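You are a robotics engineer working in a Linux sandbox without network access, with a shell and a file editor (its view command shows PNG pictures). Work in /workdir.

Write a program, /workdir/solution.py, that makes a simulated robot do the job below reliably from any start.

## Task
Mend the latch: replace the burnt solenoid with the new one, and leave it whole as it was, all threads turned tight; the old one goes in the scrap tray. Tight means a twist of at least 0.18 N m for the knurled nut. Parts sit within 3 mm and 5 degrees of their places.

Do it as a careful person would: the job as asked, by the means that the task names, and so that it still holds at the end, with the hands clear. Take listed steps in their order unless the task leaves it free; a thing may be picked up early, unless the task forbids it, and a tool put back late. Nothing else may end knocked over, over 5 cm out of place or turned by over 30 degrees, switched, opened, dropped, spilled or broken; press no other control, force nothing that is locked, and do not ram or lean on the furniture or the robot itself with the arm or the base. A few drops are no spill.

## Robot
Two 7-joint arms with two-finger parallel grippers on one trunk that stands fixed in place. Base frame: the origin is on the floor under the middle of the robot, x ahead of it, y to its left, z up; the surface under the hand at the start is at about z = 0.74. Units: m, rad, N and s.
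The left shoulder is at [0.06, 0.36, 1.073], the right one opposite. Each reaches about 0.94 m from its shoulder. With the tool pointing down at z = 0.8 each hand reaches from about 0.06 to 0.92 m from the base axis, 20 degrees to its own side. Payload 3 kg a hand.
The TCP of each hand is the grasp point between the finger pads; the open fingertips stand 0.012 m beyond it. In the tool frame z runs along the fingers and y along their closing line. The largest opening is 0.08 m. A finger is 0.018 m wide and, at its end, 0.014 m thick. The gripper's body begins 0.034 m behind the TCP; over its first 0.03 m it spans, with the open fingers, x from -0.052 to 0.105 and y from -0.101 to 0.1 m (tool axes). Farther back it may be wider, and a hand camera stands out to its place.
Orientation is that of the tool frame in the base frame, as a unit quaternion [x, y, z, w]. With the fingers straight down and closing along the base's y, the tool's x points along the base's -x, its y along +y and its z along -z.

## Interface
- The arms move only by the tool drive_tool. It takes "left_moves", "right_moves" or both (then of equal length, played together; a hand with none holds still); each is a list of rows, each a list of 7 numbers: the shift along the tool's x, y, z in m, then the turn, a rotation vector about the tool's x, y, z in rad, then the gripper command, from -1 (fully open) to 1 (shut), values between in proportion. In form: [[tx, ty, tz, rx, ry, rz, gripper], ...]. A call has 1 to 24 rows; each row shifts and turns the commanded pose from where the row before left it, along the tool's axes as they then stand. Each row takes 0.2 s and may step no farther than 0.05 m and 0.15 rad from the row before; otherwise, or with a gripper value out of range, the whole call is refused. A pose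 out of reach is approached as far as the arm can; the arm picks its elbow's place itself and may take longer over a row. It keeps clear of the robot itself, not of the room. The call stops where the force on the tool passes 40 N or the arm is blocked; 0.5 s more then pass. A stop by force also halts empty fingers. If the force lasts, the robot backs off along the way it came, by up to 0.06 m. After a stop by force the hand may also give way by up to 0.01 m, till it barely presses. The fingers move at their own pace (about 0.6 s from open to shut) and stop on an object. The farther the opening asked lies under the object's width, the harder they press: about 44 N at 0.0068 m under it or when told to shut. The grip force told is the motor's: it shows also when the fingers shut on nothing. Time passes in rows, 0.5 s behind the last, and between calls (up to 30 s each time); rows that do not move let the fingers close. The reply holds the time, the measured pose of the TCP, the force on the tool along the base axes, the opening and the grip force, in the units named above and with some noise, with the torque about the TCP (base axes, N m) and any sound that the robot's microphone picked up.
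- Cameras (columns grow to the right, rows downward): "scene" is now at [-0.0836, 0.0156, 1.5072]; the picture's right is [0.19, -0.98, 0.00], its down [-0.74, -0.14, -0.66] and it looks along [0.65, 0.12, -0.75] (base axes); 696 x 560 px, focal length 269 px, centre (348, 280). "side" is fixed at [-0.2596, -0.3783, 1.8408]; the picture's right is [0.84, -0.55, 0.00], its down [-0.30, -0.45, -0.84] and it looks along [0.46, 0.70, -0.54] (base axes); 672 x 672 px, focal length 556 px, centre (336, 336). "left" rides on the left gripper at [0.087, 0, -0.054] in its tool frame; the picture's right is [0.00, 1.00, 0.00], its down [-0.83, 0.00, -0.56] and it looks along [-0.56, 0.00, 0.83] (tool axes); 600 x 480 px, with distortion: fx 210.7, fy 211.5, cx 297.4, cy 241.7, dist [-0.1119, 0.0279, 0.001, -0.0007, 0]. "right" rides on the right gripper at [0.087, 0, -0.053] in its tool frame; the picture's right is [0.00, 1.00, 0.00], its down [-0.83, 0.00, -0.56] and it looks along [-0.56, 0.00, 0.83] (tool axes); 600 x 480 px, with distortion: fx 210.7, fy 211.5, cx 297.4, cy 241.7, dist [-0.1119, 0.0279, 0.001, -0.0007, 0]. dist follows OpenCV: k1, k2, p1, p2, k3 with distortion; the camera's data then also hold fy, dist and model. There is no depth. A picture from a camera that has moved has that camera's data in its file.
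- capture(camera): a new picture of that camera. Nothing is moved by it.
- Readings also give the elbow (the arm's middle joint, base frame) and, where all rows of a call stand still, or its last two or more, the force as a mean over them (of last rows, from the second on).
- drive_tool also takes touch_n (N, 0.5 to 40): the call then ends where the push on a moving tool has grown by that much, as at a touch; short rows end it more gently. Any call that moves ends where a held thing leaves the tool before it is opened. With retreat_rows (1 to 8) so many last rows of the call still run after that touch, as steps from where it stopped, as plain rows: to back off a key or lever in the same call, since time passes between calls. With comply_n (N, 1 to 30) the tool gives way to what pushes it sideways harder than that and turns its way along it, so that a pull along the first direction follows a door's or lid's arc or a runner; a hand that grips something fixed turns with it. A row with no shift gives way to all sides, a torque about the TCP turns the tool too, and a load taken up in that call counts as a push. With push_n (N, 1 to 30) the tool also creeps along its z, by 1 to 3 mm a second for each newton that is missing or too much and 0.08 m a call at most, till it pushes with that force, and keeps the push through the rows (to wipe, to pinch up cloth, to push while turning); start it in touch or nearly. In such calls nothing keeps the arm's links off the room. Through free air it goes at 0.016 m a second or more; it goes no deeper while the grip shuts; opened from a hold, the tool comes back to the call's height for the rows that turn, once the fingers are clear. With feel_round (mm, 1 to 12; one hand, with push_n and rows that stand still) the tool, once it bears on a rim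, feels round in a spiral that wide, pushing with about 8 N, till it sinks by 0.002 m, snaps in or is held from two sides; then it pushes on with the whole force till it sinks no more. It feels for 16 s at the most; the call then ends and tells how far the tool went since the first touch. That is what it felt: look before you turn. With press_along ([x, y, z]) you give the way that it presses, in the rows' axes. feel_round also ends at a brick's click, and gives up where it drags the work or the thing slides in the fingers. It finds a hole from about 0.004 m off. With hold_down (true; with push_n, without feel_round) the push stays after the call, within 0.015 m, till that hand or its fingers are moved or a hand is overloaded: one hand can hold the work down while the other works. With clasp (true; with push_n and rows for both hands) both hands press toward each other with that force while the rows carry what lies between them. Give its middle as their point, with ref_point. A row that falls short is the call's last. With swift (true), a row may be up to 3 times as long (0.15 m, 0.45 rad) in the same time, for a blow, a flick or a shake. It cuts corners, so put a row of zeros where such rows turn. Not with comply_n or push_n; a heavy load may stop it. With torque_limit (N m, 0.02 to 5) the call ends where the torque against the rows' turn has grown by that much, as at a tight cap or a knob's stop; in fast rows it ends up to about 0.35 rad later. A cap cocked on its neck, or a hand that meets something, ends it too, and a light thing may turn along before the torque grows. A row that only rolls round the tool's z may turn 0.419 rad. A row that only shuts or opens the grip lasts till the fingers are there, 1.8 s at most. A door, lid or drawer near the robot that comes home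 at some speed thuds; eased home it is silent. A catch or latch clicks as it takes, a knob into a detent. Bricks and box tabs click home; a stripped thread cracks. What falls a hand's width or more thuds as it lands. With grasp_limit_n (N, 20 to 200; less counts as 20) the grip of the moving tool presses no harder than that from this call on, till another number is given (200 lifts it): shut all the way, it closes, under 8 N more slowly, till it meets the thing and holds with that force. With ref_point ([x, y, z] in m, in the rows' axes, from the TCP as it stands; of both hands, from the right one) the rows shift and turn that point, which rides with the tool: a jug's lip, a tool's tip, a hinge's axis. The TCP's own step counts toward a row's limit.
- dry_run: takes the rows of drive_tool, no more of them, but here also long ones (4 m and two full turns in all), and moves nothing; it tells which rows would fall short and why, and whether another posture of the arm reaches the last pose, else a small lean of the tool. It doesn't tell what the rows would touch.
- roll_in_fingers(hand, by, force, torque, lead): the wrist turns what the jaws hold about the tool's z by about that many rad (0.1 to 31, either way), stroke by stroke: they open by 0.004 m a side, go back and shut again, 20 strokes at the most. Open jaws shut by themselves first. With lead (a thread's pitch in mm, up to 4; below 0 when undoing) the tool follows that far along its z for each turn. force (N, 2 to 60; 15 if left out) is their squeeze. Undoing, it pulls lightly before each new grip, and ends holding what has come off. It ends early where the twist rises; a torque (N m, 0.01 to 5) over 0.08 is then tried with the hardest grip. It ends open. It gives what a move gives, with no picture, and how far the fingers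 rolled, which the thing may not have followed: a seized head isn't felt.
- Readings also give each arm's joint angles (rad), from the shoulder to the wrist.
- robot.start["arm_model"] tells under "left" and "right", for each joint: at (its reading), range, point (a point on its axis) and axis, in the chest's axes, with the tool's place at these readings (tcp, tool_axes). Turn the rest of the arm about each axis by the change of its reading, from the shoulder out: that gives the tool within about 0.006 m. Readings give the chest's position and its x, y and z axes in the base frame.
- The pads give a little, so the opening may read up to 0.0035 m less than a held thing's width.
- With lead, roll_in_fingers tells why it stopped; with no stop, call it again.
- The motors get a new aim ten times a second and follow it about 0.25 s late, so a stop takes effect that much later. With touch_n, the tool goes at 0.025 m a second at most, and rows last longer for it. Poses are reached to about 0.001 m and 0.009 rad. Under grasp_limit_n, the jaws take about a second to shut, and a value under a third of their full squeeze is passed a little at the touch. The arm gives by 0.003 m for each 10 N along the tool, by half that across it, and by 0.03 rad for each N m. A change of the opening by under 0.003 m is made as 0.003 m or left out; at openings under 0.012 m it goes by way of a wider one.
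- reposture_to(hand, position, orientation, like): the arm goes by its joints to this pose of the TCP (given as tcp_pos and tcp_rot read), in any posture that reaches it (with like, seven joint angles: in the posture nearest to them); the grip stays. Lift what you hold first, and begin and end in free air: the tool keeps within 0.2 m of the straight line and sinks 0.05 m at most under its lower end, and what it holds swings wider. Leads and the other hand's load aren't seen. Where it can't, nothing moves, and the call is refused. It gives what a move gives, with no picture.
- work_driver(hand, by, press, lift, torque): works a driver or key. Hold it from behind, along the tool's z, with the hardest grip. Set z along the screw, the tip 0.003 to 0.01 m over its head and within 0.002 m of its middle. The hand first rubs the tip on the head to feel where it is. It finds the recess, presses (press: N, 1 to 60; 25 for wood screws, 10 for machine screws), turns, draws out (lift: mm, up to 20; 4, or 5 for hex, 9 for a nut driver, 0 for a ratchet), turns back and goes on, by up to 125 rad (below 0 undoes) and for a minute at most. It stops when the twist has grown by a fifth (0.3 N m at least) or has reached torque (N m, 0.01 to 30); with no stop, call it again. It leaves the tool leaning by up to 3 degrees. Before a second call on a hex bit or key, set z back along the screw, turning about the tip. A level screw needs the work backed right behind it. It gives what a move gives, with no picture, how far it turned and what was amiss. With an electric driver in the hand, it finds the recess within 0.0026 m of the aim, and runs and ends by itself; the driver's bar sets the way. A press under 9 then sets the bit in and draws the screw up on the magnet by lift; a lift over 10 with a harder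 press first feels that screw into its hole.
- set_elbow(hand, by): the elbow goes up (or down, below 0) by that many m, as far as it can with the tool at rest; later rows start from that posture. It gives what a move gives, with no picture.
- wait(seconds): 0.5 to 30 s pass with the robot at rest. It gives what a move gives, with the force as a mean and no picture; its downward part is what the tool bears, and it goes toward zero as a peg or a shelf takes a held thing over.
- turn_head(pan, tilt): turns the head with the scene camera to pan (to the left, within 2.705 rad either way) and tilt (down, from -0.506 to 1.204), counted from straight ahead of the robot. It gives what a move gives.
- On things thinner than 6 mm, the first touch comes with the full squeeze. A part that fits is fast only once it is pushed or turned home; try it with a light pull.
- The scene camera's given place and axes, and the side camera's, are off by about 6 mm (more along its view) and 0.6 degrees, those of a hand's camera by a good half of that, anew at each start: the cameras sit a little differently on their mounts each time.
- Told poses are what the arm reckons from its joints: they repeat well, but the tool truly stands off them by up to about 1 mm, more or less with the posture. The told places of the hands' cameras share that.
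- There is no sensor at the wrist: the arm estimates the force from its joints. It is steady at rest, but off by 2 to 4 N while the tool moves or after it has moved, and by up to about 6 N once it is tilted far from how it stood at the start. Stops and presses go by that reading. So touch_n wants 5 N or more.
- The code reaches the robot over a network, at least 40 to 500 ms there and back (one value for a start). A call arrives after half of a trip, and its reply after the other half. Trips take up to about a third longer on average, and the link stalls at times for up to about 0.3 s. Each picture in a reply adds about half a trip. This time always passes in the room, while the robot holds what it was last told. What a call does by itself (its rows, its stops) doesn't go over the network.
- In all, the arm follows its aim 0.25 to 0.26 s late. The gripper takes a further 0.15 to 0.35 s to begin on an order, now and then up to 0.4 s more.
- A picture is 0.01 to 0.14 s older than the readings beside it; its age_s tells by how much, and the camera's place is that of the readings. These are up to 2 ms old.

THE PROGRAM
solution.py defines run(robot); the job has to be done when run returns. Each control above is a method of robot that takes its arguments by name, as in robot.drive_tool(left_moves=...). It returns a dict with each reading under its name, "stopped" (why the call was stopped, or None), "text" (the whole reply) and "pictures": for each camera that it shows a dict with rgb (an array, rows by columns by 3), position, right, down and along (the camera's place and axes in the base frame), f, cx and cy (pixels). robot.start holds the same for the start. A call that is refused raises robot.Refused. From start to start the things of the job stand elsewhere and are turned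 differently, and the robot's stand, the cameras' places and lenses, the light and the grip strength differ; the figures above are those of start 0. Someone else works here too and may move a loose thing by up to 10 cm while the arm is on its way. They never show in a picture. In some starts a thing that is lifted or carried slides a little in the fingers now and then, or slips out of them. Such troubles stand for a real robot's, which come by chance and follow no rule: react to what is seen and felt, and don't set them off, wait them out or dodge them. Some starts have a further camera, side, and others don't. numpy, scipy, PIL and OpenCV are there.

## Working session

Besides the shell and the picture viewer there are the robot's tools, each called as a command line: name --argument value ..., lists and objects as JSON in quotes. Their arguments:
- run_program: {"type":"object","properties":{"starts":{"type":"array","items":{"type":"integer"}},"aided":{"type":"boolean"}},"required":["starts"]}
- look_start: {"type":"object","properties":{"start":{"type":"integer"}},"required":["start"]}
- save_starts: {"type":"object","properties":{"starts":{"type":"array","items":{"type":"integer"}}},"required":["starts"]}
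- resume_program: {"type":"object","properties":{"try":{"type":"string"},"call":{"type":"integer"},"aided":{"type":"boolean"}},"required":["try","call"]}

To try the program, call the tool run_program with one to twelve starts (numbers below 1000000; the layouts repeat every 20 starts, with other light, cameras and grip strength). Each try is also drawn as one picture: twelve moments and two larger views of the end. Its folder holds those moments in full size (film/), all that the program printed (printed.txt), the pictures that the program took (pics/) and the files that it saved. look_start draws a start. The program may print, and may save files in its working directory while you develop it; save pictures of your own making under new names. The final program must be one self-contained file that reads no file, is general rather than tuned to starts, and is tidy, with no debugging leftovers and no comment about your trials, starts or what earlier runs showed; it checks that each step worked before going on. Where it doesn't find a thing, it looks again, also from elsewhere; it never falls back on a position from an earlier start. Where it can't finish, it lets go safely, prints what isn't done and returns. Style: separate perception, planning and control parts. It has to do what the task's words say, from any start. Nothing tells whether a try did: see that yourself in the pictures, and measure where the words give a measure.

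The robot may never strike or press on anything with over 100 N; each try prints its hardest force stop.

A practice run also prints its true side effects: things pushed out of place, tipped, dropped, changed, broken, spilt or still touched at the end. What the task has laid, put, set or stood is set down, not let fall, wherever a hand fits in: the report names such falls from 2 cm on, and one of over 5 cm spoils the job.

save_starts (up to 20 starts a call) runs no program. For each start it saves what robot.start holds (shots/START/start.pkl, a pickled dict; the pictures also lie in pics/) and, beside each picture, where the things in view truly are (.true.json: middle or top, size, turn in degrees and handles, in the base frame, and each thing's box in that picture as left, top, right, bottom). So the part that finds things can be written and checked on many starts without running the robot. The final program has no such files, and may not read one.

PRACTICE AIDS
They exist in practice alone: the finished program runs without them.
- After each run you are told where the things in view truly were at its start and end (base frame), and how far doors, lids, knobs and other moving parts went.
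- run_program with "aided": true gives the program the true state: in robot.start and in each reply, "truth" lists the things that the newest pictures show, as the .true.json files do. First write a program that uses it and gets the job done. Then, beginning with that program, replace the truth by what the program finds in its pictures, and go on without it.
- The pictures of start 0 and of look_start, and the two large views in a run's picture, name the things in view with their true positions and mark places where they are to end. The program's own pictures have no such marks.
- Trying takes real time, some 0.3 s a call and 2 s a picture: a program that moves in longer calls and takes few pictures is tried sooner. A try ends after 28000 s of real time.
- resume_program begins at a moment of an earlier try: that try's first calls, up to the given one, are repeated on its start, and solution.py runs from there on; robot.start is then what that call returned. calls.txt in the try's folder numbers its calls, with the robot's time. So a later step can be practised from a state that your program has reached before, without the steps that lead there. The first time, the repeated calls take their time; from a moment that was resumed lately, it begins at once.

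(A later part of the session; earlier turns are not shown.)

```bash
cd /workdir && cat src/f_job.py
```

```text
# ---------------------------------------------------------------------------
# The job
# ---------------------------------------------------------------------------

THREAD = 0.006            # how far the nut rises before it is free
NUT_GRIP_Z = 0.019        # of the TCP over the nut's seat
NUT_TORQUE = 0.3          # leaves room for the error of the reading
STROKE = np.radians(270)
MOST_STROKES = 14
MOUNT_SLACK = (0.003, 0.003, 0.008, 0.007, 0.007, 0.007)


class Job:
    def __init__(self, robot):
        self.robot = robot
        self.arms = {side: Arm(robot, side) for side in SIDE}
        self.right = self.arms["right"]
        self.latch = None
        self.bench = None
        self.where = {}               # the last known pose of each part
        self.seated = set()           # the parts that sit in the latch
        self.plunger_known = False    # whether the new solenoid's pose points to its plunger
        self.calibrated = set()       # the arms whose camera's mount is known
        self.held = None              # the grasp in which a part is held
        self.failed = []              # hand poses at which a grasp has gone wrong
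        self.doubted = []             # poses that a part seemed to have left

    # The steps, in their order

    def steps(self):
        return [("find the latch", self.survey),
                ("find the tray and the new solenoid", self.take_stock),
                ("take the nut off", lambda: self.take_off(NUT)),
                ("take the cover off", lambda: self.take_off(COVER)),
                ("find the burnt solenoid", self.find_pocket),
                ("put the burnt solenoid in the scrap tray", self.scrap_old),
                ("fit the new solenoid", lambda: self.install(NEW)),
                ("put the cover back", lambda: self.install(COVER)),
                ("turn the nut tight", self.refit_nut),
                ("take the hands away", self.withdraw)]

    def survey(self):
        """Finds the latch, calibrates the right camera on it and maps the table."""
        arm = self.right
        self.retire(self.arms["left"])
        high, latch = self.find_latch()
        closed = latch_scene({COVER, NUT})
        views = [high]
        for z, turn in ((0.16, -np.pi / 2), (0.10, np.pi / 2), (0.09, 0)):
            hand = latch @ shift(z=z, rz=turn)
            arm.reach(upright(hand, heading(arm.aim)), hand, rest=2)
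            views.append(arm.look())
        found = fit(views, closed, latch, (0.01, 0.01, 0, 0, 0, 0.05), (), MOUNT_SLACK, (24, 14, 8, 4, 2, 2))
        if found.support < 0.6:
            raise Trouble("the latch does not look as expected")

        height = arm.feel_height(found.pose @ SEAT[NUT], NUT.jaw_gap)
        if abs(height) > 0.004:
            raise Trouble("the cover's top is not where it seemed")
        felt = shift(z=height) @ found.pose
        found = fit(views, closed, felt, (0.002, 0.002, 0, 0, 0, 0.01), (), MOUNT_SLACK, (4, 2, 2))
        self.latch, arm.mount = found.pose, found.mount
        self.calibrated.add(arm)
        self.seated = {NUT, COVER, OLD}
        self.where = {part: self.seat(part) for part in self.seated}

        trays = [(TRAY.solids[0], pose) for score, pose in blobs(high, TRAY)[:1] if score > 0.6]
        self.bench = Bench(high, self.latch, self.scene() + trays)
        for part in (TRAY, NEW):
            self.where.update((part, pose) for pose in candidates(high, part, self.bench)[:1])

    def take_stock(self):
        """Looks for what the first view did not show, so that nothing is put down on it."""
        if TRAY not in self.where:
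            self.look_in_tray()
        if NEW not in self.where:
            self.locate(NEW)

    def take_off(self, part):
        self.locate(part)
        if room(apply(self.where[part], block_points(part)), self.bodies(part)) < 0.015:
            self.pick(part, "right", [])
            self.park()

    def find_pocket(self):
        """Looks into the open latch for the burnt solenoid, which tells which way round the latch is."""
        ends = [self.latch, self.latch @ shift(rz=np.pi)]
        for turn in (0, -np.pi / 2):
            self.travel(self.right, self.latch @ shift(z=0.1, rz=turn), rest=1)
            view = self.right.look()
            shares = [colour_share(view, OLD, end @ SEAT[OLD]) for end in ends]
            if max(shares) > min(shares) + 0.3:
                if shares[1] > shares[0]:
                    self.latch = ends[1]
                    self.where[COVER] = COVER.turned(self.where[COVER], rz=np.pi)
                self.where[OLD] = self.seat(OLD)
                return
        raise Trouble("the burnt solenoid does not show in the latch")

    def scrap_old(self):
        if not self.look_in_tray() or OLD in self.seated:
            self.fetch(OLD, nearer_side(self.where[TRAY]), tray_places(self.where[TRAY]))
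            self.set_down(self.over_tray())
            if not self.look_in_tray():
                raise Trouble("the burnt solenoid does not show in the tray")
        del self.where[OLD]

    def install(self, part):
        self.fetch(part, "right", [self.seat(part)])
        if not self.insert(self.seat(part), 0.003):
            raise Trouble(f"the {part.name} does not go into its place")
        self.release(self.seat(part))
        self.locate(part)
        if part not in self.seated:
            raise Trouble(f"the {part.name} does not sit in its place")

    def refit_nut(self):
        wound = with_wrist("right", shift(z=THREAD) @ self.seat(NUT), STROKE / 2)
        self.fetch(NUT, "right", [wound])
        self.catch_thread(wound)
        self.run_down()
        self.release(self.seat(NUT))
        top = upright(self.seat(NUT) @ shift(z=NUT.height), heading(self.right.aim))
        if abs(self.right.feel_height(top, 0.012)) > 0.002:
            raise Trouble("the nut has come tight short of the cover")

    def withdraw(self):
        for arm in self.arms.values():
            self.retire(arm)

    # What is known

    @property
    def holder(self):
        return self.arms[self.held.side]

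    def seat(self, part):
        return self.latch @ SEAT[part]

    def loose(self, *without):
        """The parts other than these and the held one, with their poses."""
        held = self.held and self.held.part
        return [(part, pose) for part, pose in self.where.items() if part not in (*without, held)]

    def scene(self, *without):
        """What the cameras should see, but for the given parts."""
        parts = self.loose(TRAY, *without)
        if self.held and self.held.part not in without:
            parts.append((self.held.part, self.holder.pose @ self.held.offset))
        return (placed((*LATCH_BASE, LATCH_RIM), self.latch)
                + [body for part, pose in parts for body in placed(part.solids, pose)])

    def clutter(self, *without):
        return [(block(part), pose) for part, pose in self.loose(*without)]

    def bodies(self, *without):
        """What the hands must keep clear of."""
        return placed(LATCH_BLOCKS, self.latch) + self.clutter(*without) + self.bench.heaps + [self.bench.leaflet]

    def surroundings(self, *without):
        return Surroundings(placed(LATCH_BLOCKS, self.latch) + self.clutter(*without), self.bench, self.failed)

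    # Looking

    def find_latch(self):
        """Looks down on the latch from high up; returns that view and the latch's rough pose."""
        arm = self.right
        for rough in self.latch_hints():
            arm.reach(at_height(arm.aim, max(arm.aim[2, 3], REST["right"][2, 3])),
                      shift(rough[0, 3] + 0.037, rough[1, 3] - 0.12, 1.10), rest=1)
            view = arm.look()
            for score, pose in blobs(view, COVER, TABLE + PLATE_Z):
                if score > 0.8 and apart(pose, rough) < 0.04:
                    latch = at_height(upright(pose, heading(pose) % np.pi), TABLE)
                    found = fit([view], latch_scene({COVER, NUT}), latch, (0.01, 0.01, 0, 0, 0, 0.1), spans=(4, 2))
                    return view, found.pose
        raise Trouble("the latch is nowhere to be seen")

    def latch_hints(self):
        """Places where the head's camera sees something like the cover: as it stands, then with the hands away."""
        for pan in (None, 0.0, 0.4, -0.4):
            if pan is not None:
                self.withdraw()
                self.robot.turn_head(pan=pan, tilt=0.95)
            view = View(self.robot.capture(camera="scene")["pictures"]["scene"])
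            yield from (pose for score, pose in blobs(view, COVER, TABLE + PLATE_Z)[:2]
                        if score > 0.8 and comfortable("right", upright(pose, 0)))

    def calibrate(self, arm):
        """Finds how an arm's camera sits on its mount, from two opposite views of the latch."""
        views = []
        for z, turn in ((0.16, np.pi / 2), (0.11, -np.pi / 2)):
            self.go(arm, self.latch @ shift(z=z, rz=turn), rest=2)
            views.append(arm.look())
        found = fit(views, latch_scene(self.seated - {OLD}), self.latch, (0,) * 6, (), MOUNT_SLACK, (16, 8, 4, 2, 2))
        if found.support < 0.5:
            raise Trouble(f"the {arm.side} camera does not show the latch as expected")
        arm.mount = found.mount
        self.calibrated.add(arm)

    def views_of(self, side, spot, height):
        """Views of a spot from four sides, taken one by one."""
        arm = self.arms[side]
        arm.open(WIDEST)
        hands = viewpoints(side, spot, height, arm.wrist, hand_points(WIDEST), self.bodies())
        self.travel(arm, hands[0], rest=1)
        yield arm.look()
        for hand in hands[1:]:
            arm.reach(hand, rest=1)
            yield arm.look()
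        arm.raise_elbow()

    def study(self, part, spot, height):
        side = "right" if comfortable("right", with_wrist("right", shift(*spot), 0)) else nearer_side(shift(*spot))
        return Study(list(self.views_of(side, spot, height)), part, self.scene(part), self.bench)

    def searches(self, part):
        """Points at which a part may be: its last known place, then what shows from high over the table."""
        last = part.middle(self.where.get(part, self.latch))
        tried = [last] if part in self.where else []
        yield from tried
        for sideways in (0.0, -0.18, 0.12):
            most = len(tried) + 3
            for spot in self.study(part, self.latch[:3, 3] + (0, sideways, 0), 0.25).spots(last, 0.6):
                if len(tried) < most and all(np.hypot(*(spot - other)[:2]) > 0.05 for other in tried):
                    tried.append(spot)
                    yield spot

    def locate(self, part):
        """Finds a part, however it lies, and notes its pose."""
        if part in self.seated:
            return
        for spot in self.searches(part):
            for last in (False, True):
                study = self.study(part, spot, 0.06 + part.length / 4)
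                pose = study.find(spot)
                if pose is None:
                    break
                if last or apart(shift(*part.middle(pose)), shift(*spot)) < 0.03:
                    return self.note(part, pose, study.views)
                spot = part.middle(pose)
        raise Trouble(f"the {part.name} is nowhere to be seen")

    def note(self, part, pose, views):
        if sits(part, pose, self.seat(part)):
            self.seated.add(part)
            pose = self.seat(part)
        if part is NEW:
            ahead = plunger_ahead(views, pose) if stands(pose) else None
            self.plunger_known = ahead is not None
            pose = ahead if self.plunger_known else pose
        elif part is COVER:
            pose = facing_like(part, pose, self.where[part])
        self.where[part] = pose

    def look_in_tray(self):
        """Finds the tray and notes its pose; returns whether something lies in it, and not across its rim."""
        for spot in self.searches(TRAY):
            guess, views = shift(*spot[:2], TABLE, rz=heading(self.where.get(TRAY, self.latch))), []
            for view in self.views_of(nearer_side(guess), spot, 0.09):
                tray = sight(view, TRAY, guess, self.scene(), self.bench)
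                if tray is not None:
                    self.where[TRAY] = tray
                    if apart(tray, guess) > 0.04:
                        raise Trouble("the tray has been moved")
                    views.append(view)
                    if rim_is_bare(views, tray):
                        return filled(view, tray)
            if views:
                return False
        raise Trouble("the tray is nowhere to be seen")

    def still_there(self, part, view):
        """Whether a standing part is where it was found; if not, notes where the view shows it."""
        pose = self.where[part]
        seen = sight(view, part, pose, self.scene(part), self.bench)
        if seen is None:
            return colour_share(view, part, pose, self.scene(part)) > 0.5
        if not alike(seen, pose, 0.004):
            self.where[part] = seen
        return self.where[part] is pose

    def follow_slide(self):
        grasp = self.held
        grasp.offset = in_fingers(self.holder.look(), grasp.part, grasp.offset, self.scene(grasp.part))

    # Moving

    def passage(self, arm):
        """The points that move with a hand, what they must keep clear of, and how high over the table."""
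        points = hand_points(arm.opening)
        if not self.held:
            return points, self.bodies(), 0.04
        part = self.held.part
        points = np.vstack([points, apply(self.held.offset, block_points(part))])
        return points, self.bodies(), 0.04 if part is OLD else 0.01

    def clear_over(self, arm, hand):
        """The lowest pose over a hand pose from which the hand is free to move."""
        return at_height(hand, clear_heights(hand[None], *self.passage(arm))[0])

    def retire(self, arm):
        """Takes a hand out of the way, and brings the arm back to its best posture."""
        rest = REST[arm.side]
        if apart(arm.aim, rest) < 0.01:
            return
        with suppress(FellShort):
            if self.bench:
                self.go(arm, rest)
            else:
                arm.reach(at_height(upright(arm.aim), rest[2, 3]), rest)
        if arm.strained or abs(arm.joints[0] - REST_POSTURE[0]) > 0.3:
            arm.take_posture(rest, REST_POSTURE)

    def travel(self, arm, goal, rest=0):
        for each in self.arms.values():
            if each is not arm or (arm.strained and not self.held):
                self.retire(each)
        if arm not in self.calibrated:
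            self.calibrate(arm)
        self.go(arm, goal, rest)

    def go(self, arm, goal, rest=0):
        """Moves a hand over what lies on its way. A held part may slide and hang lower, so it is carried by touch."""
        speed, guard = (0.12, {"touch_n": BUMP}) if self.held else (0.24, {})
        turn = wrist_turn(arm.side, arm.aim, goal, arm.wrist)
        way = route(arm.aim, goal, turn, 0.8 * speed * ROW_TIME, *self.passage(arm))
        arm.reach(*way, speed=speed, rest=rest, **guard)
        self.check_grip()

    def check_grip(self):
        if self.held and not self.holder.holds(self.held.width):
            raise Trouble(f"the {self.held.part.name} has slipped out")

    # Taking and putting

    def fetch(self, part, side, goals):
        """Takes a part so that it can be brought to a goal; by way of the table where it lies badly."""
        for _ in range(5):
            self.locate(part)
            self.pick(part, side, goals if part is not NEW or self.plunger_known else [])
            if self.held.direct:
                return
            self.park()
        raise Trouble(f"the {part.name} cannot be taken the right way round")

    def pick(self, part, side, goals):
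        """Grips a part where it was found and lifts it clear."""
        if part is NUT and part in self.seated:
            return self.unscrew()
        pose, grasp = self.where[part], self.grasp_for(part, side, goals)
        if not grasp:
            self.make_room(part)
            raise Trouble(f"the fingers have no room at the {part.name}")
        arm = self.arms[grasp.side]
        arm.open(grasp.gap)
        self.travel(arm, standoff(grasp.hand_at(pose), part, pose), rest=1)
        found_again = any(apart(pose, other) < 0.003 for other in self.doubted)
        if stands(pose) and part is not OLD and not found_again and not self.still_there(part, arm.look()):
            self.doubted.append(pose)
            raise Trouble(f"the {part.name} has been moved")
        self.grip(arm, grasp)
        self.lift_out()

    def grasp_for(self, part, side, goals):
        pose, surroundings = self.where[part], self.surroundings(part)
        proper = (part in self.seated or stands(pose)) and proper_grasp(part, pose, side, goals, surroundings)
        return proper or righting_grasp(part, pose, side, surroundings)

    def make_room(self, part):
        """Moves the loose parts away that hem a part in."""
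        for other, pose in self.loose(part, TRAY, *self.seated):
            if apart(pose, self.where[part]) < 0.05 + other.length / 2:
                self.locate(other)
                if self.grasp_for(other, "right", []):
                    self.pick(other, "right", [])
                    self.park()

    def grip(self, arm, grasp):
        part, pose = grasp.part, self.where[grasp.part]
        hand = grasp.hand_at(pose)
        self.failed.append(hand)
        arm.settle(standoff(hand, part, pose))
        if arm.approach(hand) and arm.miss(hand)[0] > 0.004:
            raise Trouble(f"the hand met something on its way to the {part.name}")
        arm.close()
        if not arm.holds(grasp.width):
            self.seated.discard(part)
            raise Trouble(f"the fingers did not close on the {part.name}")
        self.failed.pop()
        grasp.offset = np.linalg.inv(arm.aim) @ pose
        self.held = grasp

    def lift_out(self):
        self.seated.discard(self.held.part)
        self.holder.reach(self.clear_over(self.holder, self.holder.aim), speed=0.025)
        self.check_grip()

    def park(self):
        others = self.clutter() + self.bench.heaps
        self.set_down(parking_place(self.held, self.holder.aim, self.latch, others, self.bench))

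    def over_tray(self):
        """Brings the held solenoid over the tray; returns its place in there."""
        arm = self.holder
        for _ in range(4):
            place = handiest(self.held, tray_places(self.where[TRAY]), arm.aim, self.surroundings(TRAY))
            self.travel(arm, self.clear_over(arm, self.held.hand_at(place)), rest=1)
            if self.still_there(TRAY, arm.look()):
                return place
        raise Trouble("the tray is not where it was")

    def set_down(self, place):
        arm, part = self.holder, self.held.part
        hand = self.held.hand_at(place)
        self.travel(arm, self.clear_over(arm, hand))
        touched = arm.lower(hand[2, 3] - 0.02)
        self.check_grip()
        if not touched or arm.pose[2, 3] > hand[2, 3] + 0.018:
            raise Trouble(f"the {part.name} did not come to rest where it should")
        self.release(place)

    def release(self, place):
        arm, grasp = self.holder, self.held
        self.where[grasp.part], self.held = place, None
        arm.open(grasp.gap)
        arm.reach(standoff(arm.aim, grasp.part, place), speed=0.1)

    def insert(self, seat, tolerance):
        """Lowers the held part to its seat, feeling for the way in if need be; returns whether it went all the way."""
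        arm, grasp = self.holder, self.held
        stage = seat @ shift(x=-0.02) if grasp.part is NEW else seat      # keeps the plunger off the stud
        self.travel(arm, self.clear_over(arm, grasp.hand_at(stage)), rest=2)
        self.follow_slide()
        hand = grasp.hand_at(seat)
        if lean(hand) > 0.2:
            raise Trouble(f"the {grasp.part.name} has tipped in the fingers")
        above = at_height(hand, self.clear_over(arm, grasp.hand_at(stage))[2, 3])
        arm.reach(at_height(arm.aim, above[2, 3]), above, speed=0.025, rest=1, touch_n=BUMP)
        arm.settle(above)
        for press in (lambda: arm.lower(hand[2, 3] - 0.005), lambda: arm.lower(hand[2, 3] - 0.005, 12), arm.feel_in):
            press()
            self.check_grip()
            if arm.pose[2, 3] < hand[2, 3] + tolerance:
                return True
        return False

    # The nut

    def grip_nut(self, wrist, force=FULL_GRIP):
        """Grips the nut on its stud anew, with the wrist wound to this angle."""
        arm = self.right
        hand = with_wrist("right", self.seat(NUT) @ shift(z=NUT_GRIP_Z), wrist)
        self.held = None
        arm.open(NUT.jaw_gap)
        arm.raise_elbow()
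        if apart(arm.aim, hand) > 0.003 or arm.aim[2, 3] > hand[2, 3] + 0.008:
            self.travel(arm, standoff(hand, NUT, shift(z=THREAD) @ self.seat(NUT)))
            arm.settle(arm.aim)
            if arm.approach(hand):
                raise Trouble("the hand met something on its way to the nut")
        else:
            arm.reach(upright(hand, heading(arm.aim)), hand)
        arm.close(force)
        if not arm.holds(NUT.width):
            self.seated.discard(NUT)
            raise Trouble("the fingers did not close on the nut")
        self.held = Grasp(NUT, "right", shift(z=THREAD - NUT_GRIP_Z), NUT.width, NUT.jaw_gap, np.eye(4), True)

    def unscrew(self):
        for _ in range(MOST_STROKES):
            self.grip_nut(-STROKE / 2)
            self.right.twist(STROKE, 0.4)
            if self.right.comes_free():
                return self.lift_out()
        raise Trouble("the nut does not come off")

    def catch_thread(self, wound):
        """Turns the held nut on its stud under a light push, till it no longer lifts off."""
        arm = self.right
        for _ in range(3):
            self.insert(wound @ shift(rz=heading(self.held.offset)), 0.0013)
            arm.move(at_height(arm.aim, arm.pose[2, 3] - 0.0025))
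            arm.twist(-STROKE, 0.2, torque_limit=NUT_TORQUE)
            if not arm.comes_free():
                self.seated.add(NUT)
                self.where[NUT] = self.seat(NUT)
                return
        raise Trouble("the nut does not catch its thread")

    def run_down(self):
        for left in reversed(range(MOST_STROKES)):
            self.grip_nut(STROKE / 2, 30)
            _, stopped = self.right.twist(-STROKE, 0.4, torque_limit=0.2)
            if (stopped or not left) and self.comes_tight():
                return
        raise Trouble("the nut does not come tight")

    def comes_tight(self):
        """Turns the nut slowly; it is tight when it twice in a row meets the full twist almost at once."""
        firm = 0
        for _ in range(5):
            self.grip_nut(0.5)
            angle, stopped = self.right.twist(-1.0, 0.05, torque_limit=NUT_TORQUE)
            firm = firm + 1 if angle < 0.3 else 0
            if firm == 2 or not stopped:
                break
        return firm == 2

    # Mishaps

    def attempt(self, step, tries=8):
        """Does a step, starting it over from a safe state when something goes wrong."""
        for left in reversed(range(tries)):
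            try:
                return step()
            except Trouble as trouble:
                print(f"{trouble}; {'trying again' if left else 'giving up'}")
                self.let_go()
                if not left:
                    raise

    def let_go(self):
        """Puts down what is carried, or notes where it was lost, and raises the hands."""
        if self.held and self.held.part not in self.seated:
            arm = self.holder
            arm.pause()
            for _ in range(2):
                if self.held and arm.holds(self.held.width):
                    with suppress(Trouble):
                        arm.reach(shift(z=0.015) @ arm.aim, speed=0.025, rest=1)
                        self.follow_slide()
                        self.park()
            if self.held:
                if arm.holds(self.held.width):
                    arm.lower(TABLE)
                self.where[self.held.part] = arm.pose @ self.held.offset
        self.held = None
        for arm in self.arms.values():
            if arm.pose[2, 3] < TABLE + 0.1:
                arm.open(min(max(arm.gap, arm.opening + 0.012), WIDEST))
                arm.move(at_height(arm.pose, TABLE + 0.11), speed=0.06)


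def run(robot):
    job = Job(robot)
    steps = job.steps()
    for done, (_, step) in enumerate(steps):
        try:
            job.attempt(step)
        except (Trouble, robot.Refused) as trouble:
            if not isinstance(trouble, Trouble):
                job.let_go()
            print(f"Stopped: {trouble}. Not done: {'; '.join(name for name, _ in steps[done:])}.")
            return
    print("The latch is mended, and the burnt solenoid lies in the scrap tray.")
```

```bash
cd /workdir && cat src/d_plan.py
```

```text
# ---------------------------------------------------------------------------
# Planning
# ---------------------------------------------------------------------------

SIDE = {"left": 1, "right": -1}
SHOULDER = {side: np.array([0.06, 0.36 * sign]) for side, sign in SIDE.items()}
REST = {side: shift(0.36, 0.40 * sign, 1.08) for side, sign in SIDE.items()}
REST_POSTURE = (0.2, -0.85, -0.3, 2.75, -0.23, 1.22, 0.08)      # from which an arm stretches out with its elbow up
NEAREST, FARTHEST = 0.25, 0.785   # of the wrist from the shoulder, seen from above
WRIST_MIDDLE = np.pi / 4          # by which the middle of the last joint's range points inward
WRIST_RANGE = np.radians(150)
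MOST_LEAN = 1.0
MARGIN = 0.008                    # between what moves and what stands
LATCH_BLOCKS = (Solid("other", slab(0.200, 0.084, 0, 0.010), 1.0), Solid("other", slab(0.176, 0.060, 0, PLATE_Z), 1.0),
                Solid("other", slab(0.128, 0.044, 0, 0.023), 1.0), Solid("other", slab(0.012, 0.012, 0, STUD_Z), 1.0))


def from_shoulder(side, pose):
    return pose[..., :2, 3] - SHOULDER[side]


def bearing(side, pose):
    out = from_shoulder(side, pose)
    return np.arctan2(out[..., 1], out[..., 0])


def wrist_angle(side, pose):
    """How far the last joint is from the middle of its range at a hand pose."""
    return wrapped(heading(pose) - bearing(side, pose) + SIDE[side] * WRIST_MIDDLE)


def with_wrist(side, pose, angle):
    """The hand pose at the same place that has this wrist angle."""
    return upright(pose, heading(pose) + angle - wrist_angle(side, pose))


def wrist_turn(side, start, goal, wrist):
    """The turn about the vertical between two hand poses that stays within the wrist's range."""
    return wrist_angle(side, goal) - wrist + bearing(side, goal) - bearing(side, start)


def comfortable(side, pose):
    """Whether an arm reaches a hand pose, or each of a stack, clear of the resting hand and with its wrist bent."""
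    out, tilt = from_shoulder(side, pose), pose[..., :2, 2]
    wrist = pose[..., :2, 3] + 0.2 * tilt
    distance = np.linalg.norm(wrist - SHOULDER[side], axis=-1)
    inward = -np.sum(tilt * out, axis=-1) / np.linalg.norm(out, axis=-1)
    return ((distance > NEAREST) & (distance < FARTHEST - 0.04 * lean(pose)) & (lean(pose) < MOST_LEAN)
            & (np.linalg.norm(wrist - REST[side][:2, 3] * (1, -1), axis=-1) > 0.23)
            & (inward < np.clip(1.5 * (distance - 0.33), 0.05, 0.27))
            & (abs(wrist_angle(side, pose)) < WRIST_RANGE - 1.4 * lean(pose)))


def nearer_side(pose):
    return min(SIDE, key=lambda side: np.linalg.norm(from_shoulder(side, pose)))


def extent(part):
    """Half the length and half the width of a part; a solenoid's plunger counts at both ends."""
    return part.length / 2 + (PLUNGER if part in (NEW, OLD) else 0), part.width / 2


@cache
def block(part):
    length, width = extent(part)
    return Solid("other", slab(2 * length, 2 * width, 0, part.height), 1.0)


def block_points(part):
    spread = (np.linspace(-half, half, int(half / 0.007) + 2) for half in extent(part))
    return np.array(box(*spread, (0, part.height)))


def finger_points(gap):
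    return np.array([(x, side * (gap / 2 + out * share), z)
                     for z, out in ((-FINGERTIP, 0.014), (0.002, 0.019), (0.018, 0.03))
                     for x in (-0.009, 0, 0.009) for side in (-1, 1) for share in (0, 0.5, 1)])


def hand_points(gap):
    """Points on the underside and the flanks of the hand: fingers, palm and camera."""
    section = [(x, PALM) for x in np.linspace(-0.035, 0.035, 5)]
    section += [(x, z) for x in (-0.052, 0.052) for z in (0.044, 0.065, 0.09)]
    palm = [(x, y, z) for x, z in section for y in np.linspace(-0.101, 0.101, 13)]
    camera = [(x, y, z) for x, z in ((-0.07, 0.035), (-0.093, 0.045), (-0.105, 0.062), (-0.105, 0.09))
              for y in np.linspace(-0.04, 0.04, 5)]
    return np.vstack([finger_points(gap), palm, camera])


def room(points, bodies):
    """The least distance of points (in the last but one axis) from placed solids."""
    return np.min([-depth_in(body, points).max(axis=-1) for body in bodies], axis=0)


def clear_heights(poses, points, bodies, floor):
    """How high each of a stack of poses must be for its points to stay over the floor height and off the bodies."""
    points = apply(poses, points)
    lifts = [TABLE + floor - points[..., 2].min(axis=1)]
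    for solid, place in bodies:
        normals = solid.planes[:, :3] @ place[:3, :3].T
        heights = (points - place[:3, 3]) @ normals.T + solid.planes[:, 3]
        lifts.append(((MARGIN - heights) / np.maximum(normals[:, 2], 1e-6)).min(axis=2).max(axis=1))
    return poses[:, 2, 3] + np.maximum(np.max(lifts, axis=0), 0)


def between(start, goal, turn, stride):
    """Evenly spaced hand poses from start to goal, both included, turning about the vertical by turn."""
    first, last = (Rotation.from_matrix((shift(rz=-heading(pose)) @ pose)[:3, :3]).as_rotvec()
                   for pose in (start, goal))
    way = goal[:3, 3] - start[:3, 3]
    count = int(np.ceil(max(np.linalg.norm(way) / stride, (abs(turn) + np.linalg.norm(last - first)) / 0.14, 1) - 1e-6))
    return np.array([shift(*(start[:3, 3] + share * way), rz=heading(start) + share * turn)
                     @ shift(0, 0, 0, *(first + share * (last - first))) for share in np.linspace(0, 1, count + 1)])


def route(start, goal, turn, stride, points, bodies, floor):
    """Hand poses that lead from start to goal and pass low over what lies between."""
    poses = between(start, goal, turn, stride)
    straight = poses[:, 2, 3].copy()
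    heights = clear_heights(poses, points, bodies, floor)
    poses[:, 2, 3] = np.maximum(straight, ndimage.maximum_filter1d(np.where(heights > straight + 1e-6, heights, 0), 3))
    raised = poses[:, 2, 3] > straight + 1e-6
    return list(poses[0 if raised[0] else 1:]) + [goal] * int(raised[-1])


def viewpoints(side, spot, height, wrist, points, bodies):
    """Four hand poses over a spot, or as near as the arm reaches, a quarter turn apart; the handiest first."""
    out = spot[:2] - SHOULDER[side]
    out *= np.clip(np.linalg.norm(out), NEAREST + 0.05, FARTHEST - 0.01) / np.linalg.norm(out)
    ring = np.array([shift(*(SHOULDER[side] + out), spot[2] + height, rz=angle) for angle in np.arange(12) * np.pi / 6])
    centre = at_height(ring[0], clear_heights(ring, points, bodies, 0.04).max() + 0.005)
    return [with_wrist(side, centre, np.copysign(np.pi / 4, wrist) * k) for k in (3, 1, -1, -3)]


@dataclass
class Grasp:
    part: Part
    side: str
    offset: np.ndarray        # the part's pose in the hand's frame
    width: float              # of the part between the pads
    gap: float                # of the jaws on the way to it
    rest: np.ndarray          # how the part is to stand when it is put down over the origin
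    direct: bool = False      # whether the part can go to its goal in this grasp

    def hand_at(self, pose, above=0.0):
        """The hand pose that holds the part this far above a pose."""
        return shift(z=above) @ pose @ np.linalg.inv(self.offset)


def roominess(space):
    return np.where(space > 0.0005, np.minimum(space / 0.003, 1), -np.inf)


@dataclass
class Surroundings:
    """What a grasp has to fit in with."""
    bodies: list
    bench: Bench              # its leaflet and heaps are outlined widely, and may be brushed
    failed: list              # hand poses at which a grasp has gone wrong

    def merit(self, hands, gap):
        points = apply(hands, hand_points(gap))
        space = np.min([room(points, self.bodies), (room(points, [self.bench.leaflet]) + 0.012) / 8,
                        *((room(points, [heap]) + 0.04) / 16 for heap in self.bench.heaps),
                        1.5 * (points[..., 2].min(axis=-1) - TABLE)], axis=0)
        differences = [np.linalg.norm((hands - hand) * (1, 1, 1, 15), axis=(-2, -1)) for hand in self.failed]
        return roominess(space) - 0.6 * sum(difference < 0.3 for difference in differences)


def proper_grasp(part, pose, side, goals, surroundings):
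    """The roomiest grasp from straight above for an upright part, or None; if it can be, one that serves for a goal."""
    best, chosen = -np.inf, None
    for turn in np.arange(0, 2 * np.pi, np.pi if part.long else np.pi / 6):
        for gap, higher in ((part.jaw_gap, 0), (part.width + 0.009, 0), (part.width + 0.009, 0.004)):
            for arm in SIDE:
                grasp = Grasp(part, arm, shift(z=-part.grasp_z - higher, rz=turn), part.width, gap, np.eye(4))
                hand = grasp.hand_at(pose)
                ends = [grasp.hand_at(goal) if part.long else goal for goal in goals if arm == side or part is OLD]
                wrists = [wrist_angle(arm, end) for end in ends if comfortable(arm, end)]
                grasp.direct = bool(wrists)
                merit = (surroundings.merit(hand, gap) + 0.9 * grasp.direct + 0.2 * (arm == side)
                         - 0.2 * (gap != part.jaw_gap) - 60 * higher
                         - 0.05 * abs(np.subtract(wrists or 0, wrist_angle(arm, hand))).min())
                if comfortable(arm, hand) and merit > best:
                    best, chosen = merit, grasp
    return chosen


def grips(part):
    """Places for the pads on a part: a frame with y along the closing line, the width there, the jaws' gap,
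    and how near the fingertips that place may come to lie."""
    if part is NUT:
        places = [(shift(z=z, rz=k * np.pi / 6), part.width, 0.040, 0.008)
                  for z in (0.007, 0.010, 0.0135) for k in range(6)]
        places += [(shift(z=0.008, rx=np.pi / 2), part.height, 0.030, 0.008)]
    elif part is COVER:
        stations = np.linspace(-0.048, 0.048, 5)
        places = [(shift(x, 0, 0.016), part.width, 0.068, 0.012) for x in stations]
        places += [(shift(x, wall, 0.016, rx=np.pi / 2), part.height, 0.048, 0.004)
                   for x in stations for wall in (-0.022, 0.022)]
    else:
        places = [(shift(x, 0, 0.012, rx=turn), part.width, 0.036, 0.018)
                  for x in (-0.01, 0, 0.01) for turn in (0, np.pi / 2)]
        places += [(shift(z=0.012, rz=np.pi / 2), part.length + PLUNGER, 0.076, 0.008)]
    return [(frame @ shift(rz=turn), *sizes) for frame, *sizes in places for turn in (0, np.pi)]


def tips_needed(part, rest):
    """How many quarter turns it takes to get a part upright from the way it rests."""
    axis = np.argmax(abs(rest[2, :3]))
    if part in (NEW, OLD) and axis == 0:
        return 3      # it might be put on its plunger
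    if part is OLD or rest[2, 2] > 0.7:
        return 0
    return 2 if axis == 2 or (part is COVER and axis == 1) else 1


def righting_grasp(part, pose, side, surroundings):
    """A grasp for a part that lies any way up, in which it can be put down as nearly upright as may be; or None."""
    angles, asides, depths = np.array(box(np.radians(np.arange(0, 360, 5)), (-0.004, 0, 0.004),
                                          (0, 0.004, 0.008, 0.012, 0.015, 0.018))).T
    holds = np.array([shift(ry=angle) @ shift(x=x, z=z) for angle, x, z in zip(angles, asides, depths)])
    quarters, slants = np.array(box(np.arange(4) * np.pi / 2, np.radians((0, -5, 5, -10, 10)), (0,))).T[:2]
    turns = np.array([shift(ry=angle) for angle in quarters + slants])
    lowest = np.array([apply(turn @ holds, hand_points(0))[..., 2].min(axis=1) for turn in turns])
    leans = lean(turns[:, None] @ holds)
    best, chosen = -np.inf, None
    for frame, width, gap, deepest in grips(part):
        rests = turns @ np.linalg.inv(frame)
        heights = np.array([-part.lowest(rest) for rest in rests])
        costs = np.array([3 * tips_needed(part, rest) for rest in rests]) + 3 * abs(slants)
        endings = roominess(heights[:, None] + lowest) - costs[:, None] - 0.3 * leans
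        endings[leans >= MOST_LEAN] = -np.inf
        offsets, hands = np.linalg.inv(frame @ holds), pose @ frame @ holds
        fitting = (depths <= deepest) & (apply(offsets, block(part).corners)[..., 2].max(axis=1) < PALM - 0.002)
        for arm in SIDE:
            ks = np.flatnonzero(fitting & comfortable(arm, hands) & np.isfinite(endings.max(axis=0)))
            merits = (2 * surroundings.merit(hands[ks], gap) + endings.max(axis=0)[ks] + 0.2 * (arm == side)
                      - 0.3 * lean(hands[ks]) - 20 * (depths[ks] + abs(asides[ks])) - 10 * abs(frame[0, 3])
                      - 0.3 * (width != part.width))
            if merits.max(initial=-np.inf) > best:
                best, k = merits.max(), ks[np.argmax(merits)]
                ending = np.argmax(endings[:, k])
                chosen = Grasp(part, arm, offsets[k], width, gap, shift(z=heights[ending]) @ rests[ending])
    return chosen


def standoff(hand, part, pose):
    """The pose from which the open fingers come down along their own planes to a hand pose."""
    up = np.array([0, 0, 1.0]) - hand[2, 1] * hand[:3, 1]
    depth = apply(pose, block(part).corners)[:, 2].max() - apply(hand, finger_points(0))[:, 2].min()
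    return shift(*up * (depth + 0.015) / up[2]) @ hand


def ease_of_taking(part, places, bodies):
    """How well a part that rests the same way at each of some places can be taken again, to be lifted or tipped."""
    tips = tips_needed(part, places[0])
    if not tips:
        hands = places @ shift(z=part.grasp_z)
        return 1.0 * comfortable("right", hands) + (part is OLD) * comfortable("left", hands)
    x, y = places[0, :2, 2 if tips == 1 else 0 if part is COVER else 1]      # the way that the hand has to lean
    hands = np.array([shift(*part.middle(place), rz=np.arctan2(y, x)) for place in places])
    spaces = [np.where(comfortable("right", leaning), room(apply(leaning, hand_points(0.06)), bodies), -1)
              for leaning in (hands @ shift(ry=0.87), hands @ shift(rz=np.pi) @ shift(ry=-0.58))]
    return 150 * np.max(spaces, axis=0).clip(-0.01, 0.015)


def parking_place(grasp, now, latch, others, bench):
    """A free place on the table for a held part, near the hand, from which the right arm can take it again."""
    part = grasp.part
    fixed, loose = placed(LATCH_BLOCKS, latch), others + placed(LATCH_BLOCKS[-1:], latch)
    xs, ys = latch[0, 3] + np.arange(-0.15, 0.24, 0.015), latch[1, 3] + np.arange(-0.39, 0.3, 0.015)
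    spots = np.array(box(xs, ys, (TABLE,)))
    moves = np.array([shift(*spot) for spot in spots[bench.inset(spots) > 0.03]])
    footprint = np.vstack([block_points(part), finger_points(part.jaw_gap)[:18] + (0, 0, part.grasp_z)])
    best, chosen = -np.inf, None
    for turn in np.arange(0, 2 * np.pi, np.pi / 8):
        places = moves @ shift(rz=heading(latch) + turn) @ grasp.rest
        places = places[comfortable(grasp.side, grasp.hand_at(places))
                        & (room(apply(places, block_points(part)), fixed + others) > 0.005)]
        if not len(places):
            continue
        hands, ground = grasp.hand_at(places), apply(places, footprint)
        ground[..., 2] = TABLE + 0.002
        whole = apply(hands, hand_points(grasp.gap))
        space = np.min([bench.inset(apply(places, block(part).corners)).min(axis=1) / 0.08, room(ground, fixed) / 0.012,
                        room(ground, loose) / 0.035, room(whole, [bench.leaflet]) / 0.04,
                        room(ground, [bench.leaflet]) / 0.03], axis=0)
        turning = abs(wrist_angle(grasp.side, hands) - wrist_angle(grasp.side, now))
        merits = (roominess(room(whole, fixed + others)) + np.minimum(space, 1)
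                  + ease_of_taking(part, places, fixed + others + [bench.leaflet])
                  - 0.08 * turning - 1.5 * np.linalg.norm(hands[:, :2, 3] - now[:2, 3], axis=1))
        if merits.max() > best:
            best, chosen = merits.max(), places[np.argmax(merits)]
    if chosen is None:
        raise Trouble(f"there is no room to put the {part.name} down")
    return chosen


def tray_places(tray):
    """Poses of a solenoid in the tray: in its middle, and aslant to leave room for plunger and fingers."""
    return [tray @ shift(z=0.004, rz=np.radians(angle)) for angle in (55, 125, 235, 305)]


def handiest(grasp, places, now, surroundings):
    """Of some places for a held part, the one that the arm reaches best from where it is."""
    hands = grasp.hand_at(np.array(places))
    turning = abs(wrist_angle(grasp.side, hands) - wrist_angle(grasp.side, now))
    merits = np.maximum(surroundings.merit(hands, grasp.gap), -1) + 10 * comfortable(grasp.side, hands) - 0.1 * turning
    return places[np.argmax(merits)]
```

```bash
cd /workdir && cat src/e_ctrl.py src/a_head.py; cat src/x_stress.py src/x_resume.py
```

```text
# ---------------------------------------------------------------------------
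# Control
# ---------------------------------------------------------------------------

TOOL_SIGNS = np.array([-1.0, 1.0, -1.0])      # the tool's axes against the hand's upright ones
ROW_TIME = 0.2
ROWS_A_CALL = 24
TOUCH = 8.0                                   # of what the hand is feeling for
BUMP = 15.0                                   # against what should not be in the way
FULL_GRIP = 50


class Arm:
    """One arm with its gripper and camera. All poses are those of the upright hand frame."""

    def __init__(self, robot, side):
        self.robot = robot
        self.side = side
        self.reply = robot.start
        self.aim = self.pose
        self.gap = self.opening
        self.camera_to_hand = np.linalg.inv(camera_pose(robot.start["pictures"][side])) @ self.pose
        self.mount = np.eye(4)
        self.fell_short = False

    @property
    def pose(self):
        pose = shift(*self.reply[f"{self.side}_tcp_pos"])
        pose[:3, :3] = Rotation.from_quat(self.reply[f"{self.side}_tcp_rot"]).as_matrix() * TOOL_SIGNS
        return pose

    @property
    def opening(self):
        return self.reply[f"{self.side}_opening"]

    @property
    def joints(self):
        return self.reply[f"{self.side}_joint angles"]

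    @property
    def wrist(self):
        """The wrist angle of the aim, counted on past half a turn as the last joint tells."""
        joint = SIDE[self.side] * (self.joints[6] + WRIST_MIDDLE)
        return joint + wrapped(wrist_angle(self.side, self.aim) - joint)

    @property
    def strained(self):
        """Whether the joints have drifted to where one of them may come to its end."""
        return self.fell_short or abs(self.joints[2]) > 1.3 or abs(self.joints[4]) > 1.6

    def holds(self, width):
        return self.gap == 0 and -0.004 < self.opening - width < 0.002

    def look(self):
        picture = self.robot.capture(camera=self.side)["pictures"][self.side]
        return View(picture, self.mount, self.camera_to_hand, self.opening)

    def drive(self, steps, **options):
        """Plays steps (shift and turn in the hand's frame); returns why they were stopped, or None."""
        command = float(np.clip(1 - 2 * self.gap / WIDEST, -1, 1))
        rows = [[*(np.tile(TOOL_SIGNS, 2) * step).tolist(), command] for step in steps]
        calls = -(-len(rows) // ROWS_A_CALL)
        for chunk in np.array_split(np.array(rows), calls):
            self.reply = self.robot.drive_tool(**{f"{self.side}_moves": chunk.tolist()}, **options)
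            if self.reply["stopped"]:
                self.aim = self.pose
                break
        return self.reply["stopped"]

    def move(self, *targets, speed=0.2, rest=0, **options):
        """Goes through the targets in straight lines; returns why it was stopped, or None."""
        steps, pose, wrist = [], self.aim, self.wrist
        for target in targets:
            steps += line_steps(pose, target, wrist_turn(self.side, pose, target, wrist), speed * ROW_TIME)
            pose, wrist = target, wrist_angle(self.side, target)
        self.aim = pose
        return self.drive(steps + [np.zeros(6)] * rest, **options)

    def reach(self, *targets, **options):
        """A move through free air, which has to arrive."""
        stopped = self.move(*targets, **options)
        distance, angle = self.miss(targets[-1])
        if stopped:
            raise Trouble(f"the {self.side} hand was stopped on its way ({stopped})")
        if distance > 0.008 or angle > 0.08:
            self.aim, self.fell_short = self.pose, True
            raise FellShort(f"the {self.side} hand fell short")

    def settle(self, target):
        """Brings the measured pose as close to a nearby target as the arm allows."""
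        for _ in range(2):
            distance, angle = self.miss(target)
            if distance < 0.0003 and angle < 0.004:
                break
            self.aim = self.pose
            self.reach(target, speed=0.05, rest=1)
        self.aim = target

    def miss(self, target):
        error = np.linalg.inv(self.pose) @ target
        return np.linalg.norm(error[:3, 3]), Rotation.from_matrix(error[:3, :3]).magnitude()

    def approach(self, target, force=TOUCH, speed=0.015):
        """Goes slowly and straight to a target; returns whether it met something on the way."""
        way = target[:3, 3] - self.aim[:3, 3]
        touched = self.move(target, speed=speed, touch_n=force) is not None
        if touched:
            self.aim = shift(*way * (way @ (self.pose - target)[:3, 3]) / max(way @ way, 1e-12)) @ target
        return touched

    def lower(self, z, force=TOUCH):
        return self.approach(at_height(self.aim, z), force)

    def pause(self):
        self.drive([np.zeros(6)])

    def open(self, gap):
        if gap != self.gap:
            self.gap = gap
            self.pause()

    def close(self, force=FULL_GRIP):
        self.gap = 0
        self.drive([np.zeros(6)], grasp_limit_n=force)

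    def raise_elbow(self):
        """Many turns of the wrist swing the elbow out; this brings it back up."""
        if abs(self.joints[2]) > 0.9:
            self.reply = self.robot.set_elbow(hand=self.side, by=0.2)

    def take_posture(self, pose, joints):
        """Goes to a pose by the joints, and brings them as near to these angles as may be."""
        with suppress(self.robot.Refused):
            orientation = Rotation.from_matrix(pose[:3, :3] * TOOL_SIGNS).as_quat()
            self.reply = self.robot.reposture_to(hand=self.side, position=pose[:3, 3].tolist(),
                                                 orientation=orientation.tolist(), like=list(joints))
            self.aim, self.fell_short = self.pose, False
        if apart(self.aim, pose) > 0.01:
            raise Trouble(f"the {self.side} arm is stuck")

    def feel_height(self, face, gap):
        """How far a level face lies above the given pose of it, as the fingertips find it."""
        hand = face @ shift(z=FINGERTIP)
        self.open(gap)
        self.reach(shift(z=0.012) @ hand, speed=0.1)
        self.approach(shift(z=-0.006) @ hand, speed=0.007)
        height = self.pose[2, 3] - hand[2, 3]
        self.reach(shift(z=0.007) @ self.aim)
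        return height

    def feel_in(self):
        """Feels round for the seat of what the hand presses on its rim."""
        self.drive([np.zeros(6)] * 4, push_n=9, feel_round=3)
        self.aim = self.pose

    def twist(self, angle, step, **options):
        """Rolls the upright hand about its own axis; returns the angle turned and whether it was stopped."""
        count = int(np.ceil(abs(angle) / step))
        start, before = self.aim, self.wrist
        stopped = self.drive([np.array([0, 0, 0, 0, 0, angle / count])] * count, **options) is not None
        if stopped:
            self.pause()
        self.aim = upright(start, heading(self.pose)) if stopped else start @ shift(rz=angle)
        return abs(self.wrist - before), stopped

    def comes_free(self):
        """Pulls lightly at what the hand holds: it either follows, or the hand goes back."""
        start = at_height(self.aim, self.pose[2, 3])
        for pull, least in ((0.003, 0.0012), (0.006, 0.0036)):
            self.move(shift(z=pull) @ start, rest=1)
            if self.pose[2, 3] - start[2, 3] < least:
                self.move(start)
                return False
        return True


def line_steps(start, goal, turn, stride):
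    """Equal steps from one hand pose to another, turning about the vertical by turn."""
    if np.allclose(start[:3, 3], goal[:3, 3], atol=1e-9) and max(lean(start), lean(goal)) < 1e-6:
        count = max(1, int(np.ceil(abs(turn) / 0.4)))
        return [np.array([0, 0, 0, 0, 0, turn / count])] * count
    poses = between(start, goal, turn, stride)
    moves = np.linalg.inv(poses[:-1]) @ poses[1:]
    return list(np.c_[moves[:, :3, 3], Rotation.from_matrix(moves[:, :3, :3]).as_rotvec()])


"""Mend the locker latch: swap its burnt solenoid for the new one and close it again.

The file has five parts: the shapes of the things, perception (pictures to poses),
planning (poses to hand targets), control (hand targets to robot calls) and the job.
A pose is a 4 x 4 matrix in the base frame; a thing's origin is the middle of its
underside and its x runs along its length.
"""
from contextlib import suppress
from dataclasses import dataclass
from functools import cache

import cv2
import numpy as np
from scipy import ndimage
from scipy.spatial import ConvexHull
from scipy.spatial.transform import Rotation

TABLE = 0.74


class Trouble(Exception):
    """A step of the job could not be done."""


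class FellShort(Trouble):
    """A hand did not get to its target, though it met nothing."""



# ---- development tail: drops things on purpose to exercise the recovery
HARSH=0.15
_rng=np.random.default_rng(); _budget={NUT:2,COVER:2,OLD:1,NEW:2}
_go=Job.go
def _dropping(self,arm,goal,rest=0):
    g=self.held
    if g and _budget[g.part]>0 and apart(arm.aim,goal)>0.03 and lean(arm.aim)<0.1 and _rng.random()<0.65:
        hands=route(arm.aim,goal,wrist_turn(arm.side,arm.aim,goal,arm.wrist),0.008,*self.passage(arm))
        loc=np.array([apply(np.linalg.inv(self.latch),g.part.middle(h@g.offset)) for h in hands])
        w=1.0*((abs(loc[:,0])<0.1+g.part.length/3)&(abs(loc[:,1])<0.055))
        if w.any():
            _budget[g.part]-=1
            w=w+0.1; k=_rng.choice(len(hands),p=w/w.sum())
            arm.reach(*hands[:k+1],speed=0.06)
            if _rng.random()<HARSH:
                arm.reach(shift(z=0.03)@arm.aim); arm.reach(arm.aim@shift(rx=_rng.normal(0,0.2),ry=_rng.normal(0,0.2)))
            self.robot.say('INJECT',g.part.name,np.round(loc[k]*1000))
            arm.open(min(g.width+0.008,0.08)); arm.close(); arm.look()
            self.check_grip()
    return _go(self,arm,goal,rest)
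Job.go=_dropping
_print=print
def print(*a): _print(*[str(x)[:70] for x in a]) if 'slipped out' not in str(a) and 'left the' not in str(a) else None

# ---- development tail: makes a full start from a resumed moment
_run2=run
def run(robot):
    class R:
        Refused=robot.Refused
        def __getattr__(s,n): return getattr(robot,n)
    r=R(); st=dict(robot.wait(seconds=0.5)); st['pictures']={c:robot.capture(camera=c)['pictures'][c] for c in ('left','right','scene')}; r.start=st
    _run2(r)
```

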